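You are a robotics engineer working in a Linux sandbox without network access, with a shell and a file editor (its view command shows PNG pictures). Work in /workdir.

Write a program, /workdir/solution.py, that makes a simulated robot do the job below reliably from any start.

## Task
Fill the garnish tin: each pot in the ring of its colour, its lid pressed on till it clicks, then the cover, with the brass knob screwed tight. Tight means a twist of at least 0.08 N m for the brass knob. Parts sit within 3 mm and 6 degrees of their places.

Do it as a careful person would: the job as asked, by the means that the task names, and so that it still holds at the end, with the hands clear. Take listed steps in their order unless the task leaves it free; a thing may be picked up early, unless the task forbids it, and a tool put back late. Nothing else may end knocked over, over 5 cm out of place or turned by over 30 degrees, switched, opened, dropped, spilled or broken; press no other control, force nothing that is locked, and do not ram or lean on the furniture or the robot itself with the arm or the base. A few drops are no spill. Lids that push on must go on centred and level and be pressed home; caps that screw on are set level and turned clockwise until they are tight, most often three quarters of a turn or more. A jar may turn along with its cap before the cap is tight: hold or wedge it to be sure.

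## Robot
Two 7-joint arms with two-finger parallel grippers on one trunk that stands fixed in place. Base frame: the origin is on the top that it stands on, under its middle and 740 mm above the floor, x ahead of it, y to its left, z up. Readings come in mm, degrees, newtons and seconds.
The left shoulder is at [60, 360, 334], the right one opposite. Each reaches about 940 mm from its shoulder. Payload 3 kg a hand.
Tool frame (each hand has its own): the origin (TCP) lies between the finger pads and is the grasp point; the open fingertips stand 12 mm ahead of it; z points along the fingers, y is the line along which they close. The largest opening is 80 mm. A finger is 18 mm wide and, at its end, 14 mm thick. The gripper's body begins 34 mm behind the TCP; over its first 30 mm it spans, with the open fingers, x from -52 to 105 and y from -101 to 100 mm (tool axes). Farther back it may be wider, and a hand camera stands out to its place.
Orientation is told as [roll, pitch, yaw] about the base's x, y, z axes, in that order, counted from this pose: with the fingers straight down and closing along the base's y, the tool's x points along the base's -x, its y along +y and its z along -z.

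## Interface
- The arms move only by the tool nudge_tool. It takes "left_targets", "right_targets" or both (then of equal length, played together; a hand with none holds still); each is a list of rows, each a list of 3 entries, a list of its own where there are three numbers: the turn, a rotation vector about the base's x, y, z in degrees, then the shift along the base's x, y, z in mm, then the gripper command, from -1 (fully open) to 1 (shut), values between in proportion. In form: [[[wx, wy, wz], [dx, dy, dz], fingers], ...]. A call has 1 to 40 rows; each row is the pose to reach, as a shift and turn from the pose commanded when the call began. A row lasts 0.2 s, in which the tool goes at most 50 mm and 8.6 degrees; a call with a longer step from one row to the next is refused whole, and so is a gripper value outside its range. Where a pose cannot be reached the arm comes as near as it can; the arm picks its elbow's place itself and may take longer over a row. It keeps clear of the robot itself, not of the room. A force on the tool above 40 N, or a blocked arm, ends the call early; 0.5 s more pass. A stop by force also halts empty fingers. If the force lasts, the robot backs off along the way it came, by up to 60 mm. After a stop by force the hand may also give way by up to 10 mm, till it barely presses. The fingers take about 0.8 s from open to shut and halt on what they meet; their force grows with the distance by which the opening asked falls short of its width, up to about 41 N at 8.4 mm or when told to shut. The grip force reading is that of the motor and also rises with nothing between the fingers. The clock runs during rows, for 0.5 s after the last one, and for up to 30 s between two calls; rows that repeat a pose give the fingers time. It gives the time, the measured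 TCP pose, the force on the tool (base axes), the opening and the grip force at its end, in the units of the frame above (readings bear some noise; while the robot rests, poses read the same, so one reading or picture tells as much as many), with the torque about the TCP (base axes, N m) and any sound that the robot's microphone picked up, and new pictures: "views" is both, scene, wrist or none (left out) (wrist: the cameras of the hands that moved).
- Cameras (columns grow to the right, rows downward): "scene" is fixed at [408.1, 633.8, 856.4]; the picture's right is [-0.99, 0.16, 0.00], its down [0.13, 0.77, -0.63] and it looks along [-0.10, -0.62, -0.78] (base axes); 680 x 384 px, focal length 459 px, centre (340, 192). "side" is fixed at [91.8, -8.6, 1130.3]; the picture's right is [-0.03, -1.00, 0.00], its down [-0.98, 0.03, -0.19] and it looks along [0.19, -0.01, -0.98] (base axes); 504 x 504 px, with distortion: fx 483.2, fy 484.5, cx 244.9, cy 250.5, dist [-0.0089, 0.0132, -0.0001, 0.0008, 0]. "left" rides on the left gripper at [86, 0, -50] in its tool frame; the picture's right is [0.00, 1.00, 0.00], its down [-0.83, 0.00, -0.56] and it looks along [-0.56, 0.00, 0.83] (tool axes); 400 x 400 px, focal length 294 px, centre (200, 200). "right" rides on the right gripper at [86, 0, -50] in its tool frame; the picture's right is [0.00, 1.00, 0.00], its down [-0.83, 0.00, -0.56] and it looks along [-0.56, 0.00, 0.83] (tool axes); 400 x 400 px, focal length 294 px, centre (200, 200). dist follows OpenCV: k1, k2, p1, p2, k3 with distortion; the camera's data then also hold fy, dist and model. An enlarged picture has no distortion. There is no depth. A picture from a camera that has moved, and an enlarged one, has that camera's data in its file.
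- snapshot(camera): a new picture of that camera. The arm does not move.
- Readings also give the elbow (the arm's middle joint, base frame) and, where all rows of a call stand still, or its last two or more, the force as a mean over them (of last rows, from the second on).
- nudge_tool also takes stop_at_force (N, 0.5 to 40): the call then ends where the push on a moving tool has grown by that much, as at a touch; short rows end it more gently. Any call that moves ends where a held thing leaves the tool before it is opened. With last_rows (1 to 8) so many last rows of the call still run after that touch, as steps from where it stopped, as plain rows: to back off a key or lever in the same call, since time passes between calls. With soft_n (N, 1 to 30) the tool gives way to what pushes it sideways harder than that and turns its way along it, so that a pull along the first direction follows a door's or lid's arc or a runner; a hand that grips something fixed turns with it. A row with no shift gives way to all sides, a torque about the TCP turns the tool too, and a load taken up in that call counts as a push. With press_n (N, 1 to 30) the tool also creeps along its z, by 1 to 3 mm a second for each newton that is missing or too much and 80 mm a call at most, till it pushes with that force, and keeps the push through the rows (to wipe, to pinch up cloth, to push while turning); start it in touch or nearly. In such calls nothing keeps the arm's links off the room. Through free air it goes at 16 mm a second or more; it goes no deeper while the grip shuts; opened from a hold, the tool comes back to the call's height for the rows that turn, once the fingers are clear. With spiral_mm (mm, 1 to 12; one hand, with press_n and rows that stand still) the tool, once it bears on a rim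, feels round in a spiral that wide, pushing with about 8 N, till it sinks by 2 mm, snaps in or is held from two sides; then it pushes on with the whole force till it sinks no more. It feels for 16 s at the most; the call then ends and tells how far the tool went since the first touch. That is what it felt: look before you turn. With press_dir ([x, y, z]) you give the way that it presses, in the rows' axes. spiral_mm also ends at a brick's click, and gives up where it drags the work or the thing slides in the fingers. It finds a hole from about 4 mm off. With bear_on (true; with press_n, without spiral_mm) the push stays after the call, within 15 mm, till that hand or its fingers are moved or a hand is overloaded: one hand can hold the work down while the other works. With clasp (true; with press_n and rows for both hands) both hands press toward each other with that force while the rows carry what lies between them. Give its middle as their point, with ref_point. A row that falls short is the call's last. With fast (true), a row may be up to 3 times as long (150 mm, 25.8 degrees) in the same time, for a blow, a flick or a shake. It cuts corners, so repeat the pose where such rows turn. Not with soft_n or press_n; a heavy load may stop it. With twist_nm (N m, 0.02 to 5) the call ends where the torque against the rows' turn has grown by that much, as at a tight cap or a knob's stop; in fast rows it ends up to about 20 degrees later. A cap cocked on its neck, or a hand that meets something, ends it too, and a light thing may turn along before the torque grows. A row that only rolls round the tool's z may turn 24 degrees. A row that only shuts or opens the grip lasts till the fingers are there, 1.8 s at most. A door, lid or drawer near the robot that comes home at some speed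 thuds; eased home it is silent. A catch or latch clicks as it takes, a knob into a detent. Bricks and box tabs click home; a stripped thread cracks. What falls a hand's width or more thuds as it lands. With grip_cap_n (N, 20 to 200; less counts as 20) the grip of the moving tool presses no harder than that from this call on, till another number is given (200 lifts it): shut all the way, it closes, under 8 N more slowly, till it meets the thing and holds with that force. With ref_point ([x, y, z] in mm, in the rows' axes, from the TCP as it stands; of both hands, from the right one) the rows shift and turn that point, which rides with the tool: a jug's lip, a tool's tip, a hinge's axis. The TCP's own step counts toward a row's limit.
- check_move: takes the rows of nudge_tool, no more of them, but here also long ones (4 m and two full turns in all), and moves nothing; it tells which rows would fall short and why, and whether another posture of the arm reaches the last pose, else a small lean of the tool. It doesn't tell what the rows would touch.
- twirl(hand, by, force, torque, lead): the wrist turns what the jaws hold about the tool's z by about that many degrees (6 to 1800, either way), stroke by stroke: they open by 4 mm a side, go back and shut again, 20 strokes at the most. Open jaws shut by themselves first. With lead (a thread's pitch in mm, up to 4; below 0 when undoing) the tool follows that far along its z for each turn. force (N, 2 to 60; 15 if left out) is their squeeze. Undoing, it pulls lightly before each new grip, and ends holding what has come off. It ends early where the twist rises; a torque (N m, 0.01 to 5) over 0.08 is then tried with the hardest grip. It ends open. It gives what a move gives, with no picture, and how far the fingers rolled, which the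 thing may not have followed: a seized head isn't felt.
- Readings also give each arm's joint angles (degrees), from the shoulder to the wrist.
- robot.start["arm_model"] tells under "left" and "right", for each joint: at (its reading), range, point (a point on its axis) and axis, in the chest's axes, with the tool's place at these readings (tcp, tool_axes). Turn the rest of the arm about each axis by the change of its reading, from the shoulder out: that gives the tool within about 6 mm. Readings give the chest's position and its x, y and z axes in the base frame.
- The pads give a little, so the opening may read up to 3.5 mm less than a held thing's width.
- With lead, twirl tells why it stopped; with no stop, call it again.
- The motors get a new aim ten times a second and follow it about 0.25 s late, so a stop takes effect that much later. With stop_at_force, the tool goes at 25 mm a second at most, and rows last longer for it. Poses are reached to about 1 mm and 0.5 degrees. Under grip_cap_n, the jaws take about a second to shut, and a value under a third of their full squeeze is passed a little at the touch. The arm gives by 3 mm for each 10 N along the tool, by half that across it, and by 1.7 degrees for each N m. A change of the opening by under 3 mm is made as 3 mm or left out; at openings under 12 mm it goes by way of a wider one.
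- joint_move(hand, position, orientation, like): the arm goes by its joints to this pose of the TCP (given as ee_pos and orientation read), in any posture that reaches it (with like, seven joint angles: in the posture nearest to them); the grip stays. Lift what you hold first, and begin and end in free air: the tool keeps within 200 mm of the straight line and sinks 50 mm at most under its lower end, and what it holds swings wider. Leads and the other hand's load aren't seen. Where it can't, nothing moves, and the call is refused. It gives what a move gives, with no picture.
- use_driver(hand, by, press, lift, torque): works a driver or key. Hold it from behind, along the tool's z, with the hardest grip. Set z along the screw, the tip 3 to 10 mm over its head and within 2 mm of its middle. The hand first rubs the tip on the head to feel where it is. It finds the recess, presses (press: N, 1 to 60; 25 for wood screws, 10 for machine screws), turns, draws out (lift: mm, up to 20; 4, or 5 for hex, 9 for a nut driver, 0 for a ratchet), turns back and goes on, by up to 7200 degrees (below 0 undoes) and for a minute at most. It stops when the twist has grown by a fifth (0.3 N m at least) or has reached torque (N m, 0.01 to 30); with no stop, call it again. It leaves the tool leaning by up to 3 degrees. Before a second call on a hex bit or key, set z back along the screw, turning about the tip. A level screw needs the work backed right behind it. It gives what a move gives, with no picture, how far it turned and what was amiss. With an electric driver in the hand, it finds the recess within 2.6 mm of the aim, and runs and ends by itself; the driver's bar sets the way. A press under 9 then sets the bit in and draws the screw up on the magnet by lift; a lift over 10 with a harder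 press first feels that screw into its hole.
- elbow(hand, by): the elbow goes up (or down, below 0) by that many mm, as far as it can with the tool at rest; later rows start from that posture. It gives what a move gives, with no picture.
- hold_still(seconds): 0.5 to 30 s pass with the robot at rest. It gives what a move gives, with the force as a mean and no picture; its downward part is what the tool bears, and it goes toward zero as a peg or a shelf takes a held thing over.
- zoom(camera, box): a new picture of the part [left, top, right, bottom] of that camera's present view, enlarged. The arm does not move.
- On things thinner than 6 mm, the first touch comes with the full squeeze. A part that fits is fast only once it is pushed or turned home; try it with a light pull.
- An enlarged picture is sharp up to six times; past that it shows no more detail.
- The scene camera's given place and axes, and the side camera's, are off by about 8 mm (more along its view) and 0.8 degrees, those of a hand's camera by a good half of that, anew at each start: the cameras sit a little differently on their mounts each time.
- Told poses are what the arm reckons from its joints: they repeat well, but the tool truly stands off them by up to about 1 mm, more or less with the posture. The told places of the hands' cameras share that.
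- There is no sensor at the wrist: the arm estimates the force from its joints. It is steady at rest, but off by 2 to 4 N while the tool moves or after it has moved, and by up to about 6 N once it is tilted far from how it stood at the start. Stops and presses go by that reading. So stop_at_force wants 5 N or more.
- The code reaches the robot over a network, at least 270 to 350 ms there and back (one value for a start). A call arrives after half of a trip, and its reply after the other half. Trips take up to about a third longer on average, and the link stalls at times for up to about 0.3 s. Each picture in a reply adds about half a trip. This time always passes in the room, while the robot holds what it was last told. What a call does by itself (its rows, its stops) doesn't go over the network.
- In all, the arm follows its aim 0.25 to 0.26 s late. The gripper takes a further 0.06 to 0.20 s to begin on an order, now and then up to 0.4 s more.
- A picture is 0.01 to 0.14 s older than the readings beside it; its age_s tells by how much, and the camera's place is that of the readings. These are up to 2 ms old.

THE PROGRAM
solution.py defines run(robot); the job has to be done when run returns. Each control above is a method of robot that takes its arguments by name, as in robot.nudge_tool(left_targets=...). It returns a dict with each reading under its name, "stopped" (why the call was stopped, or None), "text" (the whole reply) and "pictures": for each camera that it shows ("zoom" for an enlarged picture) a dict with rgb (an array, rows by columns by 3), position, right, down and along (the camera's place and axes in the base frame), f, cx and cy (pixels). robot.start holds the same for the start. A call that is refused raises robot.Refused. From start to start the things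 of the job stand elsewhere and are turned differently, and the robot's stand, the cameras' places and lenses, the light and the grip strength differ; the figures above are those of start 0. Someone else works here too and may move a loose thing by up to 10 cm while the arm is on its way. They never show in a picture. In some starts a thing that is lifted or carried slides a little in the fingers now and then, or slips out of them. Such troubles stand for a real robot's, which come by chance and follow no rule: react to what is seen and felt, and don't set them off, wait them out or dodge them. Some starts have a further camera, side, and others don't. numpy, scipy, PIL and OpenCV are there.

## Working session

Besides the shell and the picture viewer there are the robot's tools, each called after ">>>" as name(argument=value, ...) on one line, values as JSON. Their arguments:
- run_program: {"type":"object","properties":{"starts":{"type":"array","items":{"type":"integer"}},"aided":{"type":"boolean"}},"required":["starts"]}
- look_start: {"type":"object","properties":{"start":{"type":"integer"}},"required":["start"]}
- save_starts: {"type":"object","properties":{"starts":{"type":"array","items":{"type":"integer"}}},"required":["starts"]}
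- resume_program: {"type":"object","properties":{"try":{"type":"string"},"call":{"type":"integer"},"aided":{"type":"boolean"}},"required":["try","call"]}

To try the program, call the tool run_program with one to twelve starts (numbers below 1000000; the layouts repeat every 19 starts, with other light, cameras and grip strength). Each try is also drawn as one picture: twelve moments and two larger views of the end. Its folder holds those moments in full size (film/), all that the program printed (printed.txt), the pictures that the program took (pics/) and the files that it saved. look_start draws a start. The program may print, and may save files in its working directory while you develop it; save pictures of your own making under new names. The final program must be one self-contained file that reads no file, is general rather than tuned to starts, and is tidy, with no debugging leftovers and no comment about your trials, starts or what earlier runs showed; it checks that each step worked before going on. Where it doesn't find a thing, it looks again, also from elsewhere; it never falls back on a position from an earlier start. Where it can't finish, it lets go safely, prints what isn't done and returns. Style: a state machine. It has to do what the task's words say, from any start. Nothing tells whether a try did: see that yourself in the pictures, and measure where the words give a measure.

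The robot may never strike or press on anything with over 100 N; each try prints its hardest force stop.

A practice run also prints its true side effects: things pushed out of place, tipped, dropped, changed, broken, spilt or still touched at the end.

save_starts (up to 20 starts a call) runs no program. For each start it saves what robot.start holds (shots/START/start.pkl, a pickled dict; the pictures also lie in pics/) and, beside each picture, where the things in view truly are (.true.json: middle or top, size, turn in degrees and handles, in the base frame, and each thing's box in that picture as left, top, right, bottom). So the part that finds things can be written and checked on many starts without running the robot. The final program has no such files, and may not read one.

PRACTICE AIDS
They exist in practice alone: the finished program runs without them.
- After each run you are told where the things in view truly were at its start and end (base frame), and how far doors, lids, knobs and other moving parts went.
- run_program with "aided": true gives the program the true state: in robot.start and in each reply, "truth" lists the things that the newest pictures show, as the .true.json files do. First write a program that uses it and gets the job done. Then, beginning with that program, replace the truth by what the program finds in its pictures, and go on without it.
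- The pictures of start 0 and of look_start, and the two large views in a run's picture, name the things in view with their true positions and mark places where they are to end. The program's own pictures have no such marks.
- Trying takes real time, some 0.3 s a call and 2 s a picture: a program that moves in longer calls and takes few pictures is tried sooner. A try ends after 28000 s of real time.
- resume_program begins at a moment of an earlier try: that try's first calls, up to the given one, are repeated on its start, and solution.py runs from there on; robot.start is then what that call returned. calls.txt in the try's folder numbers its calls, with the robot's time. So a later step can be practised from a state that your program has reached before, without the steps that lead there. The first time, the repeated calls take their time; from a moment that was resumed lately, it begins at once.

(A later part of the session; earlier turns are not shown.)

```bash
cd /workdir; sed -n 60,130p runs/013_start4/log.txt | cut -c1-230; cat shots/4/pics/000_scene.true.json 2>/dev/null | head -c 1500; ls shots
```

```text
    56 joint r  t108 [ 365.9 -610.   348.6   24.2    2.4] F [-0. -0.  1.] Mz 0.1 op 79.9 q [-40 -29   2 146  -4  60 -60] 
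    57 joint r  t111 [ 401.7 -166.8  225.   127.8    6.3] F [0. 0. 1.] Mz 0.27 op 79.9 q [ 21 -13  11 148  -6  53 -93] 
    58 joint r  t112 [428.6 -40.8 150.  140.1   0.2] F [-0.  1.  1.] Mz 0.12 op 79.9 q [ 38   8   3 140  -1  33 -98] 
    59 view 22
    60 joint r  t115 [413.4 -88.6 229.6  90.1  -0.1] F [ 1. -0.  2.] Mz 0.03 op 79.9 q [ 46  -9  -9 145  -2  44 -51] 
    61 view 23
    62 joint r  t117 [403.1 -44.5 149.9  59.8   0.2] F [ 0. -0.  1.] Mz 0.26 op 79.9 q [ 47   5  -5 144   0  31 -17] 
    63 view 24
    64 joint r  t121 [394.1 -21.2 149.8 -19.8  -0.2] F [ 0. -0.  2.] Mz 0.03 op 79.9 q [ 45   6   0 142   0  32  66] 
    65 view 25
      calibrate [413.07 -27.89] -> [413.75 -28.47  25.77] 0.88
TAKE_STOCK [77s]
['red', 'purple', 'yellow', 'blue', 'pink', 'green', 'white'] tin[414. -28.] cover[404. 207.] yellowpot[ 439. -370.] bluepot[ 252. -245.] pinkpot[ 395. -193.] purplepot[ 621. -332.] whitepot[ 451. -279.] redpot[230.  63.] greenpot
CHOOSE [94s]
  plan red pot right grip [230.  63.  30.  90.   0.] hover [230.  63.] to [414. -28.  34.  86.   0.]  ring 0
APPROACH [96s]
    66 nudge r  t143 [394.2 -21.2 149.8 -20.2  -0.2] F [1. 0. 1.] Mz 0.09 op 64.0 q [ 45   6   0 142   0  32  66] 
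    67 joint r  t146 [230.5  63.1 110.2  89.9   0.1] F [-1. -1.  2.] Mz 0.1 op 64.0 q [ 61  10   7 146  -3  25 -20] 
    68 view 26
      locate pot [230.29  63.24] 0.0 14.0 -> [230.57  61.9 ] 0.46
    69 check every row is in reach
GRASP [107s]
    70 nudge r  t148 [230.5  61.8  59.8  90.   -0.1] F [-1. -2.  1.] Mz 0.38 op 64.0 q [ 64  18   4 145  -4  17 -20] 
    71 nudge r {'stop_at_force': 8} t150 [230.8  62.   30.6  90.   -0.1] F [-0. -0.  2.] Mz 0.13 op 64.0 q [ 64  23   3 144  -5  13 -19] 
    72 nudge r {'grip_cap_n': 25.0} t153 [230.8  62.   30.7  90.   -0.1] F [-0. -0.  2.] Mz 0.13 op 47.2 q [ 64  23   3 144  -5  13 -19] 
      truth new candied fruit pot [229.  63.  97.] -13.0
    73 nudge r  t154 [229.9  62.9 109.6  90.    0.1] F [0. 0. 0.] Mz 0.06 op 47.2 q [ 62  10   6 146  -2  25 -20] 
CARRY [113s]
      truth new candied fruit pot [413. -28.  97.] -17.0
    74 nudge r  t157 [413.6 -28.5 110.2  85.7   0.1] F [0. 0. 1.] Mz 0.16 op 47.2 q [ 45  13  -2 141   0  26 -43] 
AIM [115s]
    75 view 27
      locate tin [413.75 -28.47] 0.0 12.0 -> [413.82 -28.83] 0.32
      locate_tin [413.75 -28.47  25.77] 12.0 -> [413.82 -28.83  25.77] 0.32
      locate ring [413.82 -28.83] 0.0 2.5 -> [413.54 -28.67] 0.57
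      locate_load pot [413.6 -28.5 110.2  85.7   0.1] -> [-0.13 -0.38] 0.39
    76 nudge r  t159 [413.5 -28.4 110.   86.    0. ] F [-0. -0.  1.] Mz 0.13 op 47.2 q [ 44  13  -1 140   1  27 -43] 
SET_IN [117s]
      truth new candied fruit pot [413. -28.  28.] -17.0
    77 nudge r  t160 [413.7 -28.8  40.9  85.5   0. ] F [-0. -1.  1.] Mz -0.12 op 47.2 q [ 46  24  -2 139   3  17 -45] 
      truth new candied fruit pot [413. -28.  22.] -17.0
    78 nudge r {'stop_at_force': 6} t162 [413.6 -28.4  34.8  85.7   0. ] F [-1. -1.  3.] Mz 0.15 op 47.2 q [ 46  25  -2 138   3  17 -45] ["stopped in row 6 (right hand): the force on the tool changed by as much as was asked; the c
CHECK [121s]
    79 nudge r  t164 [413.6 -28.4  34.7  86.    0. ] F [-0.  0.  2.] Mz 0.17 op 54.1 q [ 46  25  -2 138   3  17 -45] 
    80 nudge r  t166 [413.7 -28.2 110.1  86.   -0.1] F [-1.  0.  1.] Mz 0.08 op 54.1 q [ 46  13  -2 140   1  26 -44] 
    81 view 28
      locate tin [413.82 -28.83] 0.0 12.0 -> [413.92 -28.72] 0.4
      locate_tin [413.82 -28.83  25.77] 12.0 -> [413.92 -28.72  25.77] 0.4
      locate pot [413.92 -28.72] 4.0 8.0 -> [414.02 -28.13] 0.35
CHOOSE [124s]
  plan yellow pot right grip [ 439. -370.   30.  135.    0.] hover [ 469. -371.] to [419.  37.  34.  86.   0.]  ring 2
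APPROACH [130s]
    82 nudge r  t174 [413.7 -28.2 109.8  86.   -0.1] F [-1.  0.  1.] Mz 0.08 op 64.0 q [ 46  13  -2 140   1  26 -44] 
    83 joint r  t176 [299.9  -6.3 187.4 149.7  -0.7] F [0. 1. 0.] Mz 0.05 op 64.0 q [ 47  -4   9 145   1  45 -95] 
    84 joint r  t178 [ 469.  -372.2  110.1  134.9   -0.3] F [-0.  0.  1.] Mz 0.19 op 64.0 q [  16    4  -17  155    4   22 -140] 
    85 view 29
      locate pot [ 438.54 -370.28] 0.0 14.0 -> [ 438.07 -371.35] 0.47
    86 check every row is in reach
GRASP [137s]
    87 nudge r  t180 [ 437.2 -370.9   60.7  135.     0.2] F [-0. -0.  1.] Mz 0.31 op 64.0 q [   8   10   -8  159    6   11 -140] 
    88 nudge r {'stop_at_force': 8} t183 [ 438.3 -370.5   30.   135.     0.3] F [0. 0. 2.] Mz 0.23 op 64.0 q [   4   17   -3  157    9    5 -144] 
    89 nudge r {'grip_cap_n': 25.0} t185 [ 438.3 -370.4   30.   135.1    0.3] F [0. 0. 2.] Mz 0.23 op 47.2 q [   4   17   -3  157    9    5 -144] 
      truth new cashew pot [ 469. -371.   98.] 163.0
    90 nudge r  t187 [ 468.5 -371.5  110.3  135.1   -0.1] F [0. 0. 1.] Mz 0.23 op 47.2 q [   8    4   -9  155    2   22 -138] 
CARRY [143s]
      truth new cashew pot [418.  38.  97.] 113.0
    91 nudge r  t190 [419.2  37.4 109.3  85.5  -0.3] F [0. 0. 1.] Mz 0.12 op 47.2 q [ 46  19   2 131  -1  30 -37] 
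AIM [147s]
    92 view 30
      locate tin [413.92 -28.72] 0.0 12.0 -> [413.72 -28.32] 0.29
      locate_tin [413.92 -28.72  25.77] 12.0 -> [413.72 -28.32  25.77] 0.29
{"time_s": 0.0, "things": [{"name": "garnish tin", "centre": [413.0, -28.0, 30.0], "size": [200.0, 200.0, 60.0], "yaw": -94.0, "tilt": 0, "foot_top_z": [0.0, 60.0], "box": [351, 209, 420, 278]}, {"name": "candied fruit pot", "centre": [229.0, 62.0, 18.0], "size": [48.0, 48.0, 36.0], "yaw": -13.0, "tilt": 0, "foot_top_z": [0.0, 36.0], "box": [391, 180, 407, 198]}, {"name": "pistachio pot", "centre": [387.0, -468.0, 18.0], "size": [48.0, 48.0, 36.0], "yaw": -35.0, "tilt": 0, "foot_top_z": [0.0, 36.0]}, {"name": "coconut pot", "centre": [451.0, -280.0, 18.0], "size": [48.0, 48.0, 36.0], "yaw": -115.0, "tilt": 0, "foot_top_z": [0.0, 36.0], "box": [294, 259, 312, 278]}, {"name": "raisin pot", "centre": [622.0, -331.0, 18.0], "size": [48.0, 48.0, 36.0], "yaw": 156.0, "tilt": 0, "foot_top_z": [0.0, 36.0], "box": [280, 323, 300, 344]}, {"name": "cashew pot", "centre": [438.0, -371.0, 18.0], "size": [48.0, 48.0, 36.0], "yaw": 163.0, "tilt": 0, "foot_top_z": [0.0, 36.0], "box": [262, 259, 281, 279]}, {"name": "almond pot", "centre": [251.0, -247.0, 18.0], "size": [48.0, 48.0, 36.0], "yaw": 71.0, "tilt": 0, "foot_top_z": [0.0, 36.0], "box": [299, 198, 315, 216]}, {"name": "rose petal pot", "centre": [394.0, -194.0, 18.0], "size": [48.0, 48.0, 36.0], "yaw": -168.0, "tilt": 0, "foot_top_z": [0.0, 36.0], "box": [321, 237, 338, 256]}, {"name": "tin cover", "centre": [403.0, 206.0, 18.0], "size": [208.0, 208.0, 36.0], "yaw": -87.0, "tilt": 0, "foot_top_z": [0.0, 36.0], "box": [422, 202, 469,0
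1
10
11
12
13
14
15
16
17
18
2
3
4
5
6
7
8
9
```

```bash
cd /workdir; cut -c1-250 runs/008_start0/printed.txt | tail -60; tail -50 runs/008_start0/solution.py | cut -c1-220; sed -n 1,12p runs/013_start4/calls.txt; wc -l runs/013_start4/calls.txt; sed -n 408,420p runs/013_start4/calls.txt
```

```text
    a=np.radians(q*SG(h)); Rs=[]; R=np.eye(3)
    for i in range(7):
        R=R@(rot_y if i%2 else rot_z)(a[...,i]); Rs.append(R)
    S=SH(h)+0*a[...,:3]; E=S+Rs[2]@UP; W=E+Rs[3]@FO; T=W+Rs[5]@WR
    return Rs,[S,S,E,E,W,W,T]
def ik(h,p,R,step=2.):
    sg=SG(h); a7=np.radians(np.arange(LO[6],HI[6],step))*sg[6]
    R6=R@rot_z(-a7); v=p-R6@WR-SH(h)
    l1,l2=np.linalg.norm(UP),np.linalg.norm(FO)
    with np.errstate(invalid='ignore'):
        a4=np.arccos(((v*v).sum(1)-l1*l1-l2*l2)/(2*l1*l2))+np.arctan2(UP[0],UP[2])-np.arctan2(FO[0],FO[2])
        v4=rot_y(-a4)@UP+FO; v6=np.einsum('nji,nj->ni',R6,v)
        half=np.arccos(v4[:,2]/np.hypot(v6[:,0],v6[:,2]))
    out=[]
    for k in (1,-1):
        a6=np.arctan2(-v6[:,0],v6[:,2])+k*half
        u=np.einsum('nij,nj->ni',rot_y(a6),v6)
        a5=np.arctan2(0,v4[:,0])-np.arctan2(u[:,1],u[:,0])
        R3=R6@rot_y(-a6)@rot_z(-a5)@rot_y(-a4)
        for m in (1,-1):
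            a2=m*np.arccos(np.clip(R3[:,2,2],-1,1)); a1=np.arctan2(m*R3[:,1,2],m*R3[:,0,2]); a3=np.arctan2(m*R3[:,2,1],-m*R3[:,2,0])
            out.append(np.stack([a1,a2,a3,a4,a5,a6,a7],1))
    q=np.degrees(np.concatenate(out))*sg; q[:,:6]=(q[:,:6]+180)%360-180
    return q[((q>LO)&(q<HI)).all(1)]
import time
def tool(yaw,tilt=0):
    return rot_z(np.radians(yaw))@rot_y(np.radians(tilt))@R0
def run(robot):
    b=B(robot); log=[]
    def jm(h,q):
        Rs,P=frames(h,np.array(q,float))
        try: r=b.call('joint_move',hand=h,position=P[6].tolist(),orientation=R2rpy(Rs[6]).tolist(),like=list(map(float,q))); b.cmd[h]=b.pose(h)
        except robot.Refused as e: print('refused',e)
    def chk(h,p,R):
        p0,Ra=b.cmd[h]
        rows=[[Rot.from_matrix(R@Ra.T).as_rotvec(degrees=True).tolist(),(np.array(p)-p0).tolist(),-1]]
        t=robot.check_move(**{h+'_targets':rows})['text']
        log.append((h,np.array(p),R,b.last['left_joint angles'],b.last['right_joint angles'],t))
    rng=np.random.default_rng(0)
    jm('left',[-70,-20,0,140,0,60,-70]); jm('right',[0,-15,0,145,0,50,0])
    for i in range(350):
        r=rng.uniform(110,290); a=rng.uniform(-1.7,2.2)
        chk('right',[60+r*np.cos(a),-360+r*np.sin(a),25],tool(rng.uniform(-180,180),0 if i<230 else rng.uniform(-40,40)))
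    for i in range(120):
        chk('right',[rng.uniform(0,220),rng.uniform(-200,260),25],tool(rng.uniform(-180,180)))
    jm('right',[-70,-20,0,140,0,60,-70]); jm('left',[30,-15,0,145,0,50,30])
    for i in range(200):
        r=rng.uniform(110,240); a=rng.uniform(-.7,2.0)
        chk('left',[60+r*np.cos(a),-360+r*np.sin(a),25],tool(rng.uniform(-180,180)))
    pickle.dump(log,open('log.pkl','wb'))
1 1.6 s nudge_tool
2 3.5 s nudge_tool
3 6.3 s joint_move
4 8.9 s joint_move
5 10.6 s nudge_tool
6 15.3 s joint_move
7 15.6 s snapshot
8 18.8 s joint_move
9 19.2 s snapshot
10 22.9 s joint_move
11 23.2 s snapshot
12 26.0 s joint_move
527 runs/013_start4/calls.txt
408 823.0 s nudge_tool
409 824.7 s nudge_tool
410 828.1 s nudge_tool
411 828.4 s snapshot
412 830.0 s nudge_tool
413 831.5 s nudge_tool
414 833.7 s nudge_tool
415 835.8 s nudge_tool
416 837.2 s nudge_tool
417 837.6 s snapshot
418 839.8 s nudge_tool
419 842.0 s joint_move
420 842.3 s snapshot
```

```bash
cd /workdir; for r in 005 006 007; do echo == $r; wc -l runs/${r}_start0/printed.txt; done; cut -c1-230 runs/007_start0/printed.txt | tail -42; tail -32 runs/007_start0/solution.py | cut -c1-220
```

```text
== 005
111 runs/005_start0/printed.txt
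== 006
42 runs/006_start0/printed.txt
== 007
78 runs/007_start0/printed.txt
(219, -433) -90 row 1, 2 (row 1: the arm would meet the robot's body; short by 115.0 mm and 39.0 degrees; no clear posture reaches the last pose from here; it does with the tool turned by [11.0, 11.0, 0.0] degrees about the base a
(219, -433) -45 row 1, 2 (row 1: the arm would meet the robot's body; short by 115.0 mm and 19.0 degrees; no clear posture reaches the last pose from here; it does with the tool turned by [0.0, 30.0, 0.0] degrees about the base ax
(219, -433) 0 row 1, 2 (row 1: the arm would meet the robot's body; short by 115.0 mm and 0.0 degrees; no clear posture reaches the last pose from here; it does with the tool turned by [11.0, 11.0, 0.0] degrees about the base axes
(219, -433) 45 row 1, 2 (row 1: the arm would meet the robot's body; short by 127.0 mm and 21.0 degrees; no clear posture reaches the last pose from here; it does with the tool turned by [0.0, 30.0, 0.0] degrees about the base axe
(219, -433) 90 row 1, 2 (row 1: the arm would meet the robot's body; short by 127.0 mm and 43.0 degrees; no clear posture reaches the last pose from here; it does with the tool turned by [11.0, 11.0, 0.0] degrees about the base ax
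(219, -433) 135 row 1, 2 (row 1: the arm would meet the robot's body; short by 115.0 mm and 58.0 degrees; another posture of the arm reaches the last pose) 0.3
(291, -342) -180 row 1, 2 (row 1: the arm would meet the robot's body; short by 39.0 mm and 36.0 degrees; another posture of the arm reaches the last pose) 0.5
(291, -342) -135 row 1, 2 (row 1: the arm would meet the robot's body; short by 38.0 mm and 26.0 degrees; another posture of the arm reaches the last pose) 0.3
(291, -342) -90 row 1, 2 (row 1: the arm would meet the robot's body; short by 38.0 mm and 17.0 degrees; another posture of the arm reaches the last pose) 0.3
(291, -342) -45 row 1, 2 (row 1: the arm would meet the robot's body; short by 38.0 mm and 8.0 degrees; another posture of the arm reaches the last pose) 0.2
(291, -342) 0 row 1, 2 (row 1: the arm would meet the robot's body; short by 38.0 mm and 0.0 degrees; another posture of the arm reaches the last pose) 0.2
(291, -342) 45 row 1, 2 (row 1: the arm would meet the robot's body; short by 54.0 mm and 13.0 degrees; another posture of the arm reaches the last pose) 0.2
(291, -342) 90 row 1, 2 (row 1: the arm would meet the robot's body; short by 38.0 mm and 18.0 degrees; another posture of the arm reaches the last pose) 0.3
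(291, -342) 135 row 1, 2 (row 1: the arm would meet the robot's body; short by 39.0 mm and 27.0 degrees; another posture of the arm reaches the last pose) 0.3
48
refused it found no way there; nothing moved
   wanted [-126.9   10.6  148.   171.7  161.8  -18.2   39. ] [ 200. -331.  110.] 0.16
row 1 (row 1: the arm would meet the robot's body; short by 149.0 mm and 85.0 degrees; no clear posture reaches the last pose from here; it does with the tool turned by [0.0, 15.0, 0.0] degrees about the base axes) 0.3
refused it found no way there; nothing moved
   wanted [ -33.5  -11.2   34.6  172.  -159.5  -18.3  -19. ] [ 200. -331.  110.] 0.17
row 1 (row 1: the arm would meet the robot's body; short by 149.0 mm and 85.0 degrees; no clear posture reaches the last pose from here; it does with the tool turned by [0.0, 15.0, 0.0] degrees about the base axes) 0.3
right t 28.4 [455.6, -360.2, 212.9] [0.1, -0.2, -0.2] F [1.4, 0.2, 0.9] M [0.14, 0.04, 0.0] op 80.1 0.0 q [-0.2, -15.2, 0.2, 155.1, 0.2, 39.9, 0.0] None []
   wanted [  0 -15   0 155   0  40   0] [ 455.9 -360.   212.5] 0.44
112
refused it found no way there; nothing moved
   wanted [  87.6    9.1 -122.1  166.7 -156.6  -19.7  -27. ] [ 219. -433.  110.] 0.14
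row 1 (row 1: the arm would meet the robot's body; short by 123.0 mm and 60.0 degrees; another posture of the arm reaches the last pose) 0.3
refused it found no way there; nothing moved
   wanted [ 45.4 -10.  -59.3 167.  154.1 -20.   41. ] [ 219. -433.  110.] 0.14
row 1 (row 1: the arm would meet the robot's body; short by 123.0 mm and 60.0 degrees; another posture of the arm reaches the last pose) 0.3
right t 31.2 [455.6, -360.2, 212.9] [0.1, -0.2, -0.2] F [1.3, 0.4, 1.1] M [0.12, 0.03, 0.0] op 80.1 0.0 q [-0.2, -15.2, 0.2, 155.1, 0.2, 39.9, 0.0] None []
   wanted [  0 -15   0 155   0  40   0] [ 455.9 -360.   212.5] 0.43
0
Traceback (most recent call last):
  File "solution.py", line 102, in run
    for q in Q[np.argsort(-m)[[0,6]]]:
               ~~~~~~~~~~~~~~^^^^^^^
IndexError: index 0 is out of bounds for axis 0 with size 0
    return rot_z(np.radians(yaw))@rot_y(np.radians(tilt))@R0
def run(robot):
    b=B(robot)
    def jm(h,q):
        Rs,P=frames(h,np.array(q,float)); t=time.time()
        try: r=b.do(h,'joint_move',hand=h,position=P[6].tolist(),orientation=R2rpy(Rs[6]).tolist(),like=list(map(float,q)))
        except robot.Refused as e: print('refused',e)
        print('   wanted',np.round(q,1),P[6].round(1),round(time.time()-t,2))
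    def chk(h,path):
        p0,Ra=b.cmd[h]; rows=[]
        for p,R in path:
            rows.append([Rot.from_matrix(R@Ra.T).as_rotvec(degrees=True).tolist(),(np.array(p)-p0).tolist(),-1])
        t=time.time(); r=robot.check_move(**{h+'_targets':rows}); return r['text'].replace(h+' hand would fall short: ','').replace(' (1 is at the shoulder)','')+' %.1f'%(time.time()-t)
    jm('left',[-50,-10,0,130,0,60,-50])
    jm('right',[10,-10,0,150,0,40,10])
    jm('right',[-10,-10,20,150,5,40,10])
    jm('right',[30,-15,-40,150,-10,40,10])
    jm('right',[0,-15,0,155,0,40,0])
    for xy in [(109,-476),(183,-394),(200,-331),(219,-433),(291,-342)]:
        for yaw in range(-180,180,45):
            print(xy,yaw,chk('right',[((*xy,110),tl(yaw)),((*xy,30),tl(yaw))]))
    for xy,yaw in [((200,-331),180),((219,-433),150),((109,-476),120)]:
        Q=ik('right',np.array([*xy,110.]),tl(yaw)); m=np.minimum(Q-LO,HI-Q).min(1); print(len(Q))
        for q in Q[np.argsort(-m)[[0,6]]]:
            jm('right',q); print(chk('right',[((*xy,30),tl(yaw))]))
        b.snap('scene','s%d'%xy[0])
        jm('right',[0,-15,0,155,0,40,0])
    jm('right',[-60,-10,0,130,0,60,-60])
    jm('left',[30,-10,10,140,0,50,40])
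    for xy in [(71,-230),(1,-215),(12,-178),(43,-146),(95,-28),(200,-331),(183,-394)]:
        for yaw in range(-180,180,45):
            print(xy,yaw,chk('left',[((300,-100,130),tl(yaw/2)),((*xy,110),tl(yaw)),((*xy,30),tl(yaw))]))
```

```bash
cd /workdir; cut -c1-260 runs/006_start0/printed.txt | tail -42; tail -30 runs/006_start0/solution.py | cut -c1-220; cut -c1-260 runs/005_start0/printed.txt | tail -24
```

```text
right t 223.2 [370.3, -23.8, 95.4] [-0.3, 0.0, 30.1] F [0.3, -0.6, 0.7] M [0.24, -0.03, 0.06] op 48.6 0.2 q [29.5, 12.7, 16.3, 145.2, -10.0, 23.0, 24.6] None []
right t 226.1 [369.9, -23.7, 95.7] [-0.5, 0.0, 90.2] F [0.6, -0.2, -0.7] M [0.13, 0.05, 0.06] op 48.6 0.1 q [19.2, 13.5, 25.8, 145.3, -16.1, 23.0, -31.1] None []
right t 228.5 [369.9, -23.7, 95.7] [-0.5, 0.0, 90.1] F [0.9, -0.3, -0.5] M [0.14, 0.05, 0.07] op 28.2 40.9 q [19.2, 13.5, 25.8, 145.3, -16.1, 23.0, -31.0] None []
[('garnish tin', [370.0, -24.0, 30.0], -84.0, 0, [0.0, 60.0]), ('tin cover', [370.0, -23.0, 68.0], 150.0, 0, [50.0, 86.0])]
right t 231.6 [370.0, -23.6, 95.6] [-0.6, 0.0, 90.1] F [-4.0, -2.9, 18.5] M [0.08, 0.11, 0.03] op 28.2 41.3 q [19.2, 13.5, 25.7, 145.3, -16.3, 22.8, -30.8] None []
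[('garnish tin', [370.0, -24.0, 30.0], -84.0, 0, [0.0, 60.0]), ('tin cover', [370.0, -23.0, 68.0], 150.0, 0, [50.0, 86.0])]
twist 0.1
right t 232.8 [370.0, -23.7, 95.5] [-0.6, -0.2, 89.2] F [-0.5, -0.5, 0.3] M [0.13, 0.04, 0.09] op 28.2 40.4 q [19.2, 13.5, 25.6, 145.4, -16.0, 22.6, -30.1] stopped in row 3 (right hand): the torque grew by the amount asked; the commanded pose is now the measur
[('garnish tin', [370.0, -24.0, 30.0], -84.0, 0, [0.0, 60.0]), ('tin cover', [370.0, -24.0, 68.0], 151.0, 0, [50.0, 86.0])]
right t 234.6 [370.0, -23.7, 95.5] [-0.6, -0.2, 89.2] F [-0.4, -0.8, -0.7] M [0.14, 0.05, 0.07] op 28.2 41.3 q [19.2, 13.5, 25.6, 145.4, -16.0, 22.6, -30.1] None []
twist 0.15
right t 236.1 [370.3, -22.8, 95.4] [-0.7, -0.3, 86.6] F [-0.8, -0.6, 0.9] M [0.12, 0.07, 0.15] op 28.2 41.0 q [19.9, 13.5, 25.1, 145.4, -16.0, 22.4, -27.5] stopped in row 3 (right hand): the torque grew by the amount asked; the commanded pose is now the measur
[('garnish tin', [370.0, -24.0, 30.0], -84.0, 0, [0.0, 60.0]), ('tin cover', [370.0, -23.0, 68.0], 151.0, 0, [50.0, 86.0])]
right t 237.9 [370.4, -22.8, 95.4] [-0.7, -0.3, 86.6] F [-0.2, 0.5, -1.4] M [0.13, 0.04, 0.15] op 28.2 41.4 q [19.8, 13.5, 25.1, 145.4, -16.0, 22.4, -27.5] None []
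twist 0.2
right t 240.8 [370.8, -22.8, 95.1] [-1.0, -0.4, 79.5] F [0.2, 0.1, 0.5] M [0.14, -0.01, 0.04] op 28.2 40.5 q [21.5, 13.4, 23.5, 145.5, -15.8, 22.0, -20.4] stopped in row 7 (right hand): the torque grew by the amount asked; the commanded pose is now the measure
[('garnish tin', [370.0, -24.0, 30.0], -84.0, 0, [0.0, 60.0]), ('tin cover', [371.0, -23.0, 68.0], 152.0, 0, [50.0, 86.0])]
right t 242.7 [370.8, -22.6, 95.1] [-1.0, -0.4, 79.5] F [0.6, -0.5, 0.6] M [0.12, -0.01, 0.01] op 28.2 40.3 q [21.5, 13.4, 23.5, 145.5, -15.8, 22.0, -20.4] None []
twist 0.3
right t 243.9 [370.7, -22.1, 94.8] [-1.2, -0.6, 79.3] F [0.3, 0.3, 2.0] M [0.06, -0.07, 0.13] op 28.2 41.1 q [21.7, 13.5, 23.4, 145.5, -16.2, 21.8, -19.9] stopped in row 2 (right hand): the torque grew by the amount asked; the commanded pose is now the measure
[('garnish tin', [371.0, -23.0, 30.0], -85.0, 0, [0.0, 60.0]), ('tin cover', [371.0, -23.0, 68.0], 153.0, 0, [50.0, 86.0])]
right t 245.8 [370.8, -22.2, 94.8] [-1.2, -0.5, 79.3] F [-0.9, 0.3, 2.2] M [0.06, -0.07, 0.12] op 28.2 41.0 q [21.7, 13.5, 23.4, 145.5, -16.2, 21.8, -19.9] None []
twist 0.4
right t 247.3 [371.7, -22.1, 94.5] [-1.2, -0.7, 77.0] F [0.1, -0.1, 2.1] M [0.05, 0.06, 0.12] op 28.2 40.7 q [22.0, 13.5, 22.9, 145.4, -16.0, 21.6, -17.8] stopped in row 3 (right hand): the torque grew by the amount asked; the commanded pose is now the measure
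[('garnish tin', [371.0, -23.0, 30.0], -85.0, 0, [0.0, 60.0]), ('tin cover', [372.0, -23.0, 68.0], 151.0, 0, [50.0, 86.0])]
right t 249.1 [371.7, -22.1, 94.5] [-1.2, -0.7, 77.1] F [0.5, -0.7, 1.6] M [0.1, 0.06, 0.12] op 28.2 41.2 q [22.0, 13.5, 22.9, 145.4, -16.1, 21.6, -17.8] None []
twist 0.6
right t 251.5 [373.1, -20.5, 94.3] [-1.3, -1.1, 73.0] F [0.0, -0.6, 1.2] M [0.07, 0.11, 0.08] op 28.2 41.0 q [22.9, 13.7, 22.1, 145.3, -15.9, 21.1, -13.9] stopped in row 4 (right hand): the torque grew by the amount asked; the commanded pose is now the measure
[('garnish tin', [372.0, -21.0, 30.0], -86.0, 0, [0.0, 60.0]), ('tin cover', [373.0, -21.0, 68.0], 148.0, 0, [50.0, 86.0])]
right t 253.3 [373.1, -20.5, 94.3] [-1.3, -1.1, 73.0] F [0.5, -1.2, 0.7] M [0.08, 0.09, 0.07] op 28.2 41.1 q [22.9, 13.7, 22.1, 145.3, -15.9, 21.2, -13.9] None []
twist 0.8
right t 258.6 [374.0, -18.1, 94.3] [-0.9, -1.6, 54.9] F [0.0, 0.6, 0.5] M [0.15, -0.01, 0.0] op 28.5 40.8 q [26.6, 13.6, 18.8, 145.0, -14.0, 21.0, 3.0] stopped in row 14 (right hand): the torque grew by the amount asked; the commanded pose is now the measured 
[('garnish tin', [373.0, -19.0, 30.0], -88.0, 0, [0.0, 60.0]), ('tin cover', [374.0, -19.0, 68.0], 131.0, 0, [50.0, 86.0])]
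right t 260.5 [374.1, -18.1, 94.3] [-0.9, -1.6, 54.9] F [-0.7, 0.7, 0.6] M [0.15, -0.02, 0.0] op 28.5 40.9 q [26.6, 13.6, 18.8, 144.9, -14.0, 21.0, 3.0] None []
twist 1.0
right t 267.7 [376.5, -15.2, 94.3] [-0.5, -2.1, 26.2] F [-1.1, -1.0, 21.6] M [0.1, 0.29, 0.91] op 28.5 41.2 q [33.0, 13.6, 13.0, 144.4, -11.8, 20.9, 30.3] None []
[('garnish tin', [375.0, -17.0, 30.0], -89.0, 0, [0.0, 60.0]), ('tin cover', [376.0, -16.0, 68.0], 105.0, 0, [50.0, 86.0])]
right t 269.5 [376.5, -15.2, 94.3] [-0.5, -2.1, 26.1] F [-0.7, -0.4, 19.5] M [0.12, 0.24, 0.89] op 28.5 41.3 q [33.0, 13.6, 13.0, 144.4, -11.8, 20.9, 30.5] None []
twist 1.5
right t 274.3 [375.7, -15.9, 94.1] [-0.2, -2.0, -3.9] F [0.0, -3.1, 20.0] M [0.25, 0.35, 0.63] op 28.8 40.8 q [39.3, 13.4, 7.4, 144.2, -9.1, 21.7, 58.8] None []
[('garnish tin', [375.0, -17.0, 30.0], -90.0, 0, [0.0, 60.0]), ('tin cover', [375.0, -16.0, 68.0], 83.0, 0, [50.0, 86.0])]
right t 276.1 [375.8, -15.9, 94.1] [-0.2, -2.0, -4.0] F [-0.1, -3.0, 20.1] M [0.22, 0.34, 0.58] op 28.8 40.9 q [39.3, 13.3, 7.4, 144.2, -9.1, 21.7, 58.9] None []
        u=proj(pic,P); return s.zoom(cam,[u[0]-half,u[1]-half,u[0]+half,u[1]+half],name)
def proj(pic,P):
    d=np.array(P,float)-pic['position']; z=d@pic['along']
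    return np.stack([pic['cx']+pic['f']*(d@pic['right'])/z, pic['cy']+pic['f']*(d@pic['down'])/z],-1)
class Chain:
    def __init__(s,start,h):
        m=start['arm_model'][h]; C=np.array(start['chest axes']).T; c=np.array(start['chest position'])
        s.at=np.array(m['at']); s.lo,s.hi=np.array(m['range']).T
        s.pt=np.array(m['point'])@C.T+c; s.ax=np.array(m['axis'])@C.T; s.ax/=np.linalg.norm(s.ax,axis=1)[:,None]
        s.tcp=C@np.array(m['tcp'])+c; s.R=C@np.array(m['tool_axes']).T
    def fk(s,q):
        R=np.eye(3); t=np.zeros(3); P=[];A=[]
        for i in range(7):
            p=R@s.pt[i]+t; a=R@s.ax[i]; P.append(p);A.append(a)
            Q=Rot.from_rotvec(a*np.radians(q[i]-s.at[i])).as_matrix()
            R=Q@R; t=Q@(t-p)+p
        return R@s.tcp+t,R@s.R,np.array(P),np.array(A)
def run(robot):
    b=B(robot); h='right'
    def tr(n): print([ (t['name'],t['centre'],t['yaw'],t['tilt'],t['foot_top_z']) for t in b.last.get('truth',[]) if n in t['name']])
    T=np.array([370,-23.5,0])
    b.go(h,T+[0,0,95.5],[0,0,30],g=-0.2,hold=2)
    b.go(h,T+[0,0,95.5],[0,0,90],g=-0.2,hold=2)
    b.go(h,T+[0,0,95.5],[0,0,90],g=1,hold=6,grip_cap_n=200); tr('tin')
    b.go(h,b.pose(h)[0],[0,0,90],hold=10,press_n=20,bear_on=True); tr('tin')
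    for tw in (0.1,0.15,0.2,0.3,0.4,0.6,0.8,1.0,1.5):
        print('twist',tw)
        rows=[[[0,0,-1.5*i],[0,0,0],1] for i in range(1,21)]
        b.do(h,'nudge_tool',right_targets=rows,press_n=20,twist_nm=tw,bear_on=True); tr('tin')
        b.do(h,'hold_still',seconds=1)
left_ee_pos: [449.2, 300.8, 244.1]
left_orientation: [-0.1, -0.1, -0.1]
left_ft_force: [0.0, 0.7, 0.7]
left_mean force: [-0.08, 0.67, 0.67]
left_moment: [-0.12, 0.03, 0.16]
left_opening: 40.5
left_finger_force: 0.1
left_joint angles: [16.2, -19.6, -7.8, 153.6, -3.6, 45.8, 11.3]
left_elbow: [35.1, 379.0, 659.0]
right_ee_pos: [369.7, -22.5, 95.7]
right_orientation: [-0.2, 1.0, -61.1]
right_ft_force: [-1.6, 1.2, 0.3]
right_mean force: [-1.49, 1.24, 0.27]
right_moment: [0.0, -0.17, -0.04]
right_opening: 44.4
right_finger_force: 0.0
right_joint angles: [43.2, 12.1, 3.9, 145.5, 0.7, 22.4, 107.5]
right_elbow: [163.1, -256.3, 626.2]
chest position: [0.0, -0.0, 333.9]
chest axes: [[1.0, 0.0, 0.0], [0.0, 1.0, 0.0], [0.0, 0.0, 1.0]]
fingers rolled: 720.0
strokes: 5
[('garnish tin', [370.0, -24.0, 30.0], -84.0, 0, [0.0, 60.0]), ('tin cover', [370.0, -23.0, 68.0], 150.0, 0, [50.0, 86.0])]
right t 221.5 [369.4, -24.6, 140.1] [-0.2, 1.0, -61.1] F [0.9, 1.3, -0.2] M [-0.05, 0.03, -0.04] op 60.6 0.0 q [42.8, 4.9, 4.3, 146.0, 1.4, 29.1, 106.9] None []
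```

```bash
cd /workdir; grep -v -E "^(left_|right_|chest)" runs/005_start0/printed.txt | cut -c1-240 | head -40; tail -22 runs/005_start0/solution.py | cut -c1-220; grep -v -E "^(left_|right_|chest)" runs/004_start0/printed.txt | cut -c1-240 | tail -22
```

```text
left t 2.3 [415.9, 239.0, 200.1] [0.0, 0.0, -0.2] F [0.5, 0.3, 0.2] M [-0.13, 0.06, 0.0] op 39.9 0.1 q [19.0, -16.8, -0.2, 159.1, -0.1, 37.7, 18.7] None []
left t 4.3 [415.6, 238.5, 45.1] [0.0, 0.1, -0.2] F [-0.6, 1.0, 0.6] M [-0.11, 0.13, 0.06] op 39.9 0.0 q [18.7, 13.6, 0.1, 158.6, -0.2, 7.8, 18.9] None []
left t 8.7 [416.7, 238.7, 26.0] [0.0, 0.1, -0.2] F [0.1, 1.9, 1.3] M [-0.26, 0.08, 0.08] op 39.9 0.1 q [18.7, 17.9, 0.0, 157.5, -0.3, 4.7, 18.8] stopped in row 15 (left hand): the force on the tool changed by as much as was asked; the comma
left t 9.9 [415.5, 238.9, 26.9] [0.0, 0.0, 0.3] F [-0.1, 1.8, 0.7] M [-0.25, 0.1, 0.07] op 39.9 0.0 q [18.8, 17.7, 0.0, 157.7, -0.1, 4.7, 19.2] None []
left t 12.4 [415.5, 238.9, 26.7] [0.1, 0.1, 0.3] F [-0.7, 2.1, 0.4] M [0.05, 0.04, 0.1] op 21.3 40.8 q [18.9, 17.7, -0.1, 157.6, -0.1, 4.7, 19.2] None []
left t 15.4 [415.2, 238.9, 109.5] [0.0, 0.0, 0.3] F [-0.7, 1.0, -1.8] M [-0.12, 0.09, -0.03] op 21.3 41.0 q [18.7, -0.3, 0.1, 160.7, 0.0, 19.6, 19.2] None []
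[('garnish tin', [370.0, -24.0, 30.0], -84.0, 0, [0.0, 60.0]), ('tin cover', [415.0, 239.0, 101.0], -91.0, 0, [83.0, 119.0])]
left t 20.1 [368.5, -24.0, 109.3] [0.0, 0.0, 0.3] F [0.5, 1.5, -2.1] M [-0.2, 0.05, -0.07] op 21.3 41.2 q [37.7, 14.4, 12.7, 138.8, -6.9, 27.3, 56.5] None []
[('garnish tin', [370.0, -24.0, 30.0], -84.0, 0, [0.0, 60.0]), ('tin cover', [369.0, -24.0, 101.0], -91.0, 0, [83.0, 119.0])]
left t 22.1 [369.4, -23.9, 91.7] [0.0, 0.0, 0.3] F [0.5, 1.5, -1.0] M [-0.19, 0.02, 0.04] op 21.3 40.8 q [38.2, 17.1, 11.9, 138.5, -8.3, 25.0, 57.4] None []
[('garnish tin', [370.0, -24.0, 30.0], -84.0, 0, [0.0, 60.0]), ('tin cover', [369.0, -24.0, 83.0], -91.0, 0, [65.0, 101.0])]
left t 26.2 [369.1, -24.4, 76.4] [0.1, 0.0, 0.4] F [0.2, 1.3, 0.3] M [-0.24, 0.16, -0.02] op 21.3 40.3 q [38.9, 19.5, 11.0, 138.1, -9.5, 23.1, 58.4] stopped in row 13 (left hand): the force on the tool changed by as much as was asked; the c
[('garnish tin', [370.0, -24.0, 30.0], -84.0, 0, [0.0, 60.0]), ('tin cover', [369.0, -25.0, 68.0], -91.0, 0, [50.0, 86.0])]
left t 29.3 [369.5, -24.9, 76.3] [0.0, -0.1, 0.0] F [-0.6, 1.7, 11.7] M [0.04, 0.17, 0.09] op 21.3 40.9 q [38.9, 19.5, 11.0, 138.0, -9.7, 23.0, 58.1] None []
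[('garnish tin', [370.0, -24.0, 30.0], -84.0, 0, [0.0, 60.0]), ('tin cover', [370.0, -25.0, 68.0], -91.0, 0, [50.0, 86.0])]
left t 30.8 [369.5, -24.9, 76.3] [-0.1, -0.1, -0.1] F [0.1, 1.3, 9.2] M [-0.21, 0.19, 0.01] op 21.3 41.2 q [38.8, 19.5, 11.0, 138.1, -9.6, 22.9, 58.1] None []
left t 33.3 [369.4, -24.7, 76.3] [0.0, -0.1, -0.1] F [0.6, 0.9, 0.3] M [-0.01, 0.08, 0.04] op 40.5 0.0 q [38.8, 19.5, 11.1, 138.1, -9.6, 22.9, 58.0] None []
left t 35.1 [368.7, -23.0, 194.3] [-0.1, -0.1, -0.1] F [-0.8, 0.4, -0.6] M [-0.11, 0.03, 0.0] op 40.5 0.0 q [36.1, 2.6, 15.0, 138.2, -1.2, 39.2, 51.9] None []
[('garnish tin', [370.0, -24.0, 30.0], -84.0, 0, [0.0, 60.0]), ('tin cover', [370.0, -25.0, 68.0], -91.0, 0, [50.0, 86.0])]
left t 38.5 [449.2, 301.3, 244.2] [-0.1, -0.1, 0.0] F [0.0, 0.3, 0.5] M [-0.08, 0.03, 0.1] op 40.5 0.0 q [16.3, -19.6, -8.0, 153.6, -3.6, 45.8, 11.2] None []
right t 40.9 [465.2, -321.3, 199.3] [0.0, 0.0, 0.0] F [0.9, -0.3, -0.1] M [0.14, 0.06, 0.02] op 51.9 0.0 q [3.3, -11.3, 2.3, 153.6, 0.7, 37.6, 4.9] None []
right t 43.7 [465.3, -321.2, 19.4] [0.0, 0.0, 0.0] F [-1.0, -0.5, 0.0] M [0.08, -0.13, -0.01] op 51.9 0.0 q [4.1, 21.4, 0.8, 151.8, -2.5, 6.8, 7.4] None []
right t 46.3 [465.3, -321.2, 19.4] [0.0, 0.0, 0.0] F [-1.2, -0.5, -0.2] M [0.09, -0.15, -0.02] op 28.2 41.0 q [4.1, 21.4, 0.8, 151.8, -2.6, 6.7, 7.4] None []
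right t 48.5 [465.3, -321.4, 140.1] [0.0, 0.0, 0.0] F [0.6, -0.8, -0.1] M [0.19, 0.02, 0.0] op 28.2 40.8 q [2.7, -1.8, 2.7, 155.0, 0.2, 26.8, 5.3] None []
right t 51.8 [369.4, -23.8, 139.4] [-0.2, 0.1, 60.0] F [1.1, 0.1, -0.3] M [0.05, -0.02, -0.03] op 28.2 40.8 q [24.1, 5.4, 22.7, 145.8, -4.6, 29.3, -9.3] None []
[('garnish tin', [370.0, -24.0, 30.0], -84.0, 0, [0.0, 60.0]), ('tin cover', [370.0, -25.0, 68.0], -91.0, 0, [50.0, 86.0])]
right t 53.7 [369.2, -23.7, 111.9] [-0.2, 0.1, 60.0] F [-1.0, -2.1, 0.8] M [0.35, -0.09, 0.11] op 28.2 40.2 q [24.8, 10.1, 21.3, 145.7, -9.0, 25.2, -6.0] None []
right t 57.3 [369.9, -24.4, 103.7] [-0.2, 0.1, 60.0] F [0.8, -2.3, 1.6] M [0.26, 0.06, 0.02] op 28.2 40.7 q [25.1, 11.5, 20.6, 145.5, -10.4, 24.1, -5.1] stopped in row 11 (right hand): the force on the tool changed by as much as was asked; 
[('garnish tin', [370.0, -24.0, 30.0], -84.0, 0, [0.0, 60.0]), ('tin cover', [370.0, -25.0, 68.0], -91.0, 0, [50.0, 86.0])]
right t 60.0 [370.5, -23.6, 101.3] [0.1, -0.3, 19.8] F [0.3, -0.8, 4.7] M [-0.1, -0.24, 0.05] op 28.2 41.2 q [31.5, 11.5, 14.6, 145.6, -7.5, 23.1, 33.0] None []
[('tin cover', [371.0, -23.0, 68.0], -92.0, 0, [50.0, 86.0])]
right t 62.0 [370.4, -23.5, 101.1] [0.1, 0.0, -20.0] F [1.6, -0.4, 5.2] M [0.15, -0.12, -0.04] op 28.2 40.9 q [37.7, 11.3, 8.9, 145.6, -4.3, 23.2, 70.4] None []
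[('tin cover', [371.0, -23.0, 68.0], -92.0, 0, [50.0, 86.0])]
right t 64.7 [370.3, -23.6, 101.0] [0.1, 0.0, -59.9] F [-0.6, -2.7, 7.2] M [0.11, 0.19, 0.08] op 27.9 40.9 q [43.9, 11.1, 3.2, 145.6, -1.5, 23.1, 108.3] None []
[('tin cover', [370.0, -24.0, 68.0], -92.0, 0, [50.0, 86.0])]
right t 124.7 [370.8, -24.4, 98.3] [0.6, -1.0, 119.2] F [1.2, -0.1, 0.1] M [0.16, 0.17, -0.06] op 44.4 0.1 q [12.5, 13.9, 31.8, 145.1, -15.3, 24.1, -61.5] None ['fingers rolled: 720.0', 'strokes: 6']
clock: 124.7
fingers rolled: 720.0
strokes: 6
[('garnish tin', [370.0, -24.0, 30.0], -84.0, 0, [0.0, 60.0]), ('tin cover', [370.0, -24.0, 68.0], -98.0, 0, [50.0, 86.0])]
    b.go(h,T+[0,0,92],[0,0,0],step=25,hold=3); b.snap(h,'cov4'); tr('tin')
    b.go(h,T+[0,0,65],[0,0,0],step=1.5,stop_at_force=8); b.snap(h,'cov5'); tr('tin')
    b.go(h,b.pose(h)[0],[0,0,0],hold=8,press_n=15); tr('tin')
    b.go(h,b.pose(h)[0]+[0,0,1],[0,0,0],hold=2)
    b.go(h,b.cmd[h][0],[0,0,0],g=0,hold=4)
    b.go(h,T+[0,0,200],[0,0,0]); b.snap(h,'cov6'); tr('tin')
    b.go(h,[450,300,250],[0,0,0])
    h='right'; K=np.array([465.6,-321.3,0])
    b.go(h,K+[0,0,200],[0,0,0],g=-0.3)
    b.go(h,K+[0,0,20],[0,0,0],step=25,hold=2)
    b.go(h,K+[0,0,20],[0,0,0],g=1,hold=6); b.snap(h,'kn0')
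    b.go(h,K+[0,0,140],[0,0,0]); b.snap(h,'kn1')
    b.go(h,T+[0,0,140],[0,0,60]); p=b.snap(h,'kn2'); tr('tin')
    b.go(h,T+[0,0,112],[0,0,60],hold=2); p=b.snap(h,'kn3')
    b.go(h,T+[0,0,88],[0,0,60],step=1,stop_at_force=5); p=b.snap(h,'kn4'); tr('tin')
    for i in range(3):
        b.go(h,b.pose(h)[0],[0,0,60-40*(i+1)],hold=1,press_n=6,twist_nm=0.3); tr('cover')
    b.snap(h,'kn5')
    for i in range(3):
        r=b.do(h,'twirl',hand=h,by=720,lead=1.0,force=20,torque=0.15); print(r['text']); b.snap(h,'tw%d'%i); tr('tin')
    b.go(h,T+[0,0,140],b.pose(h)[1],g=-0.5); p=b.snap(h,'kn6')
    b.zoomat('scene',pc,T+[0,0,80],25,'kns')
right t 89.0 [423.7, 14.4, 58.0] [0.0, -0.1, 35.9] F [-0.2, -1.2, 4.8] M [0.33, -0.02, 0.03] op 12.3 41.4 q [-87.9, -34.8, 137.8, 129.0, 46.0, 32.2, -21.6] None ["right joints allow a turn about the tool's z of: [150.0, -200.0]"]
{'left_mean force', "right joints allow a turn about the tool's z of", 'right_mean force'}
right t 91.3 [423.9, 15.0, 57.8] [-0.1, 0.0, 36.2] F [-1.9, -2.4, 7.3] M [0.41, 0.04, 0.0] op 12.3 40.5 q [-87.8, -35.0, 137.7, 128.8, 45.8, 32.4, -21.7] None ["right joints allow a turn about the tool's z of: [150.0, -200.0]"]
{'left_mean force', "right joints allow a turn about the tool's z of", 'right_mean force'}
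right t 93.5 [424.0, 15.1, 57.7] [-0.1, 0.0, 36.2] F [-2.6, -3.0, 11.8] M [0.35, 0.02, 0.04] op 12.6 41.6 q [-87.8, -35.0, 137.7, 128.8, 45.8, 32.4, -21.7] None ["right joints allow a turn about the tool's z of: [150.0, -200.0]"]
{'left_mean force', "right joints allow a turn about the tool's z of", 'right_mean force'}
right t 95.7 [423.7, 14.7, 56.7] [0.2, 0.2, 35.7] F [-2.0, -4.6, 12.5] M [0.36, -0.12, 0.0] op 12.3 41.3 q [-88.0, -35.1, 137.8, 128.7, 46.3, 32.6, -21.6] None ["right joints allow a turn about the tool's z of: [150.0, -200.0]", 'heard: sna
{'left_mean force', "right joints allow a turn about the tool's z of", 'heard', 'right_mean force'}
right t 97.9 [423.7, 14.6, 56.7] [0.0, -0.2, 36.1] F [-3.7, -5.8, 17.2] M [0.32, 0.06, -0.1] op 12.3 41.0 q [-87.9, -35.1, 137.8, 128.9, 46.3, 32.1, -22.1] None ["right joints allow a turn about the tool's z of: [150.0, -200.0]"]
{'left_mean force', "right joints allow a turn about the tool's z of", 'right_mean force'}
right t 100.1 [423.8, 14.6, 56.6] [0.1, 0.2, 36.0] F [-4.0, -5.5, 18.0] M [0.22, 0.06, -0.01] op 12.3 41.0 q [-87.9, -35.2, 137.7, 128.7, 46.2, 32.7, -21.9] None ["right joints allow a turn about the tool's z of: [150.0, -200.0]"]
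{'left_mean force', "right joints allow a turn about the tool's z of", 'right_mean force'}
right t 102.3 [423.9, 14.6, 56.6] [0.1, 0.1, 36.0] F [-5.4, -6.9, 23.5] M [0.24, 0.06, 0.0] op 12.3 41.3 q [-87.9, -35.2, 137.7, 128.7, 46.3, 32.6, -22.0] None ["right joints allow a turn about the tool's z of: [150.0, -200.0]"]
{'left_mean force', "right joints allow a turn about the tool's z of", 'right_mean force'}
right t 104.7 [423.9, 14.7, 56.6] [-0.1, -0.3, 36.0] F [-6.3, -7.3, 26.3] M [0.29, 0.17, 0.02] op 12.3 41.3 q [-87.7, -35.2, 137.7, 128.9, 46.5, 32.0, -22.0] None ["right joints allow a turn about the tool's z of: [150.0, -200.0]"]
{'left_mean force', "right joints allow a turn about the tool's z of", 'right_mean force'}
[('pot lid', [222.0, 328.0, 10.0], 0, [0.0, 20.0]), ('pot lid', [256.0, 141.0, 10.0], 0, [0.0, 20.0]), ('pot lid', [97.0, 184.0, 10.0], 0, [0.0, 20.0]), ('pot lid', [197.0, 36.0, 10.0], 0, [0.0, 20.0]), ('pot lid', [149.0, -71.0, 10.0], 0, 
right t 107.3 [423.3, 14.8, 55.5] [-0.2, 0.1, 36.1] F [0.3, -0.2, 2.0] M [0.19, -0.02, 0.1] op 20.4 0.5 q [-87.6, -35.4, 137.6, 128.7, 46.5, 32.5, -22.0] stopped in row 2 (right hand): the force on the tool passed its limit at 58 N (the rea
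right t 108.7 [424.2, 14.6, 99.8] [-0.2, 0.0, 36.1] F [1.0, -0.4, -0.7] M [0.21, 0.13, -0.08] op 27.6 0.1 q [-81.9, -30.2, 130.3, 130.5, 40.3, 36.0, -17.9] None ["right joints allow a turn about the tool's z of: [150.0, -210.0]", 'stops so 
[('pot lid', [222.0, 328.0, 10.0], 0, [0.0, 20.0]), ('pot lid', [256.0, 141.0, 10.0], 0, [0.0, 20.0]), ('pot lid', [97.0, 184.0, 10.0], 0, [0.0, 20.0]), ('pot lid', [197.0, 36.0, 10.0], 0, [0.0, 20.0]), ('pot lid', [149.0, -71.0, 10.0], 0, 
[('raisin pot', [425.0, 15.0, 22.0], 0, [4.0, 40.0])]
[('garnish tin', [370.0, -24.0, 30.0], 0, [0.0, 60.0]), ('tin cover', [416.0, 239.0, 18.0], 0, [0.0, 36.0])]
```

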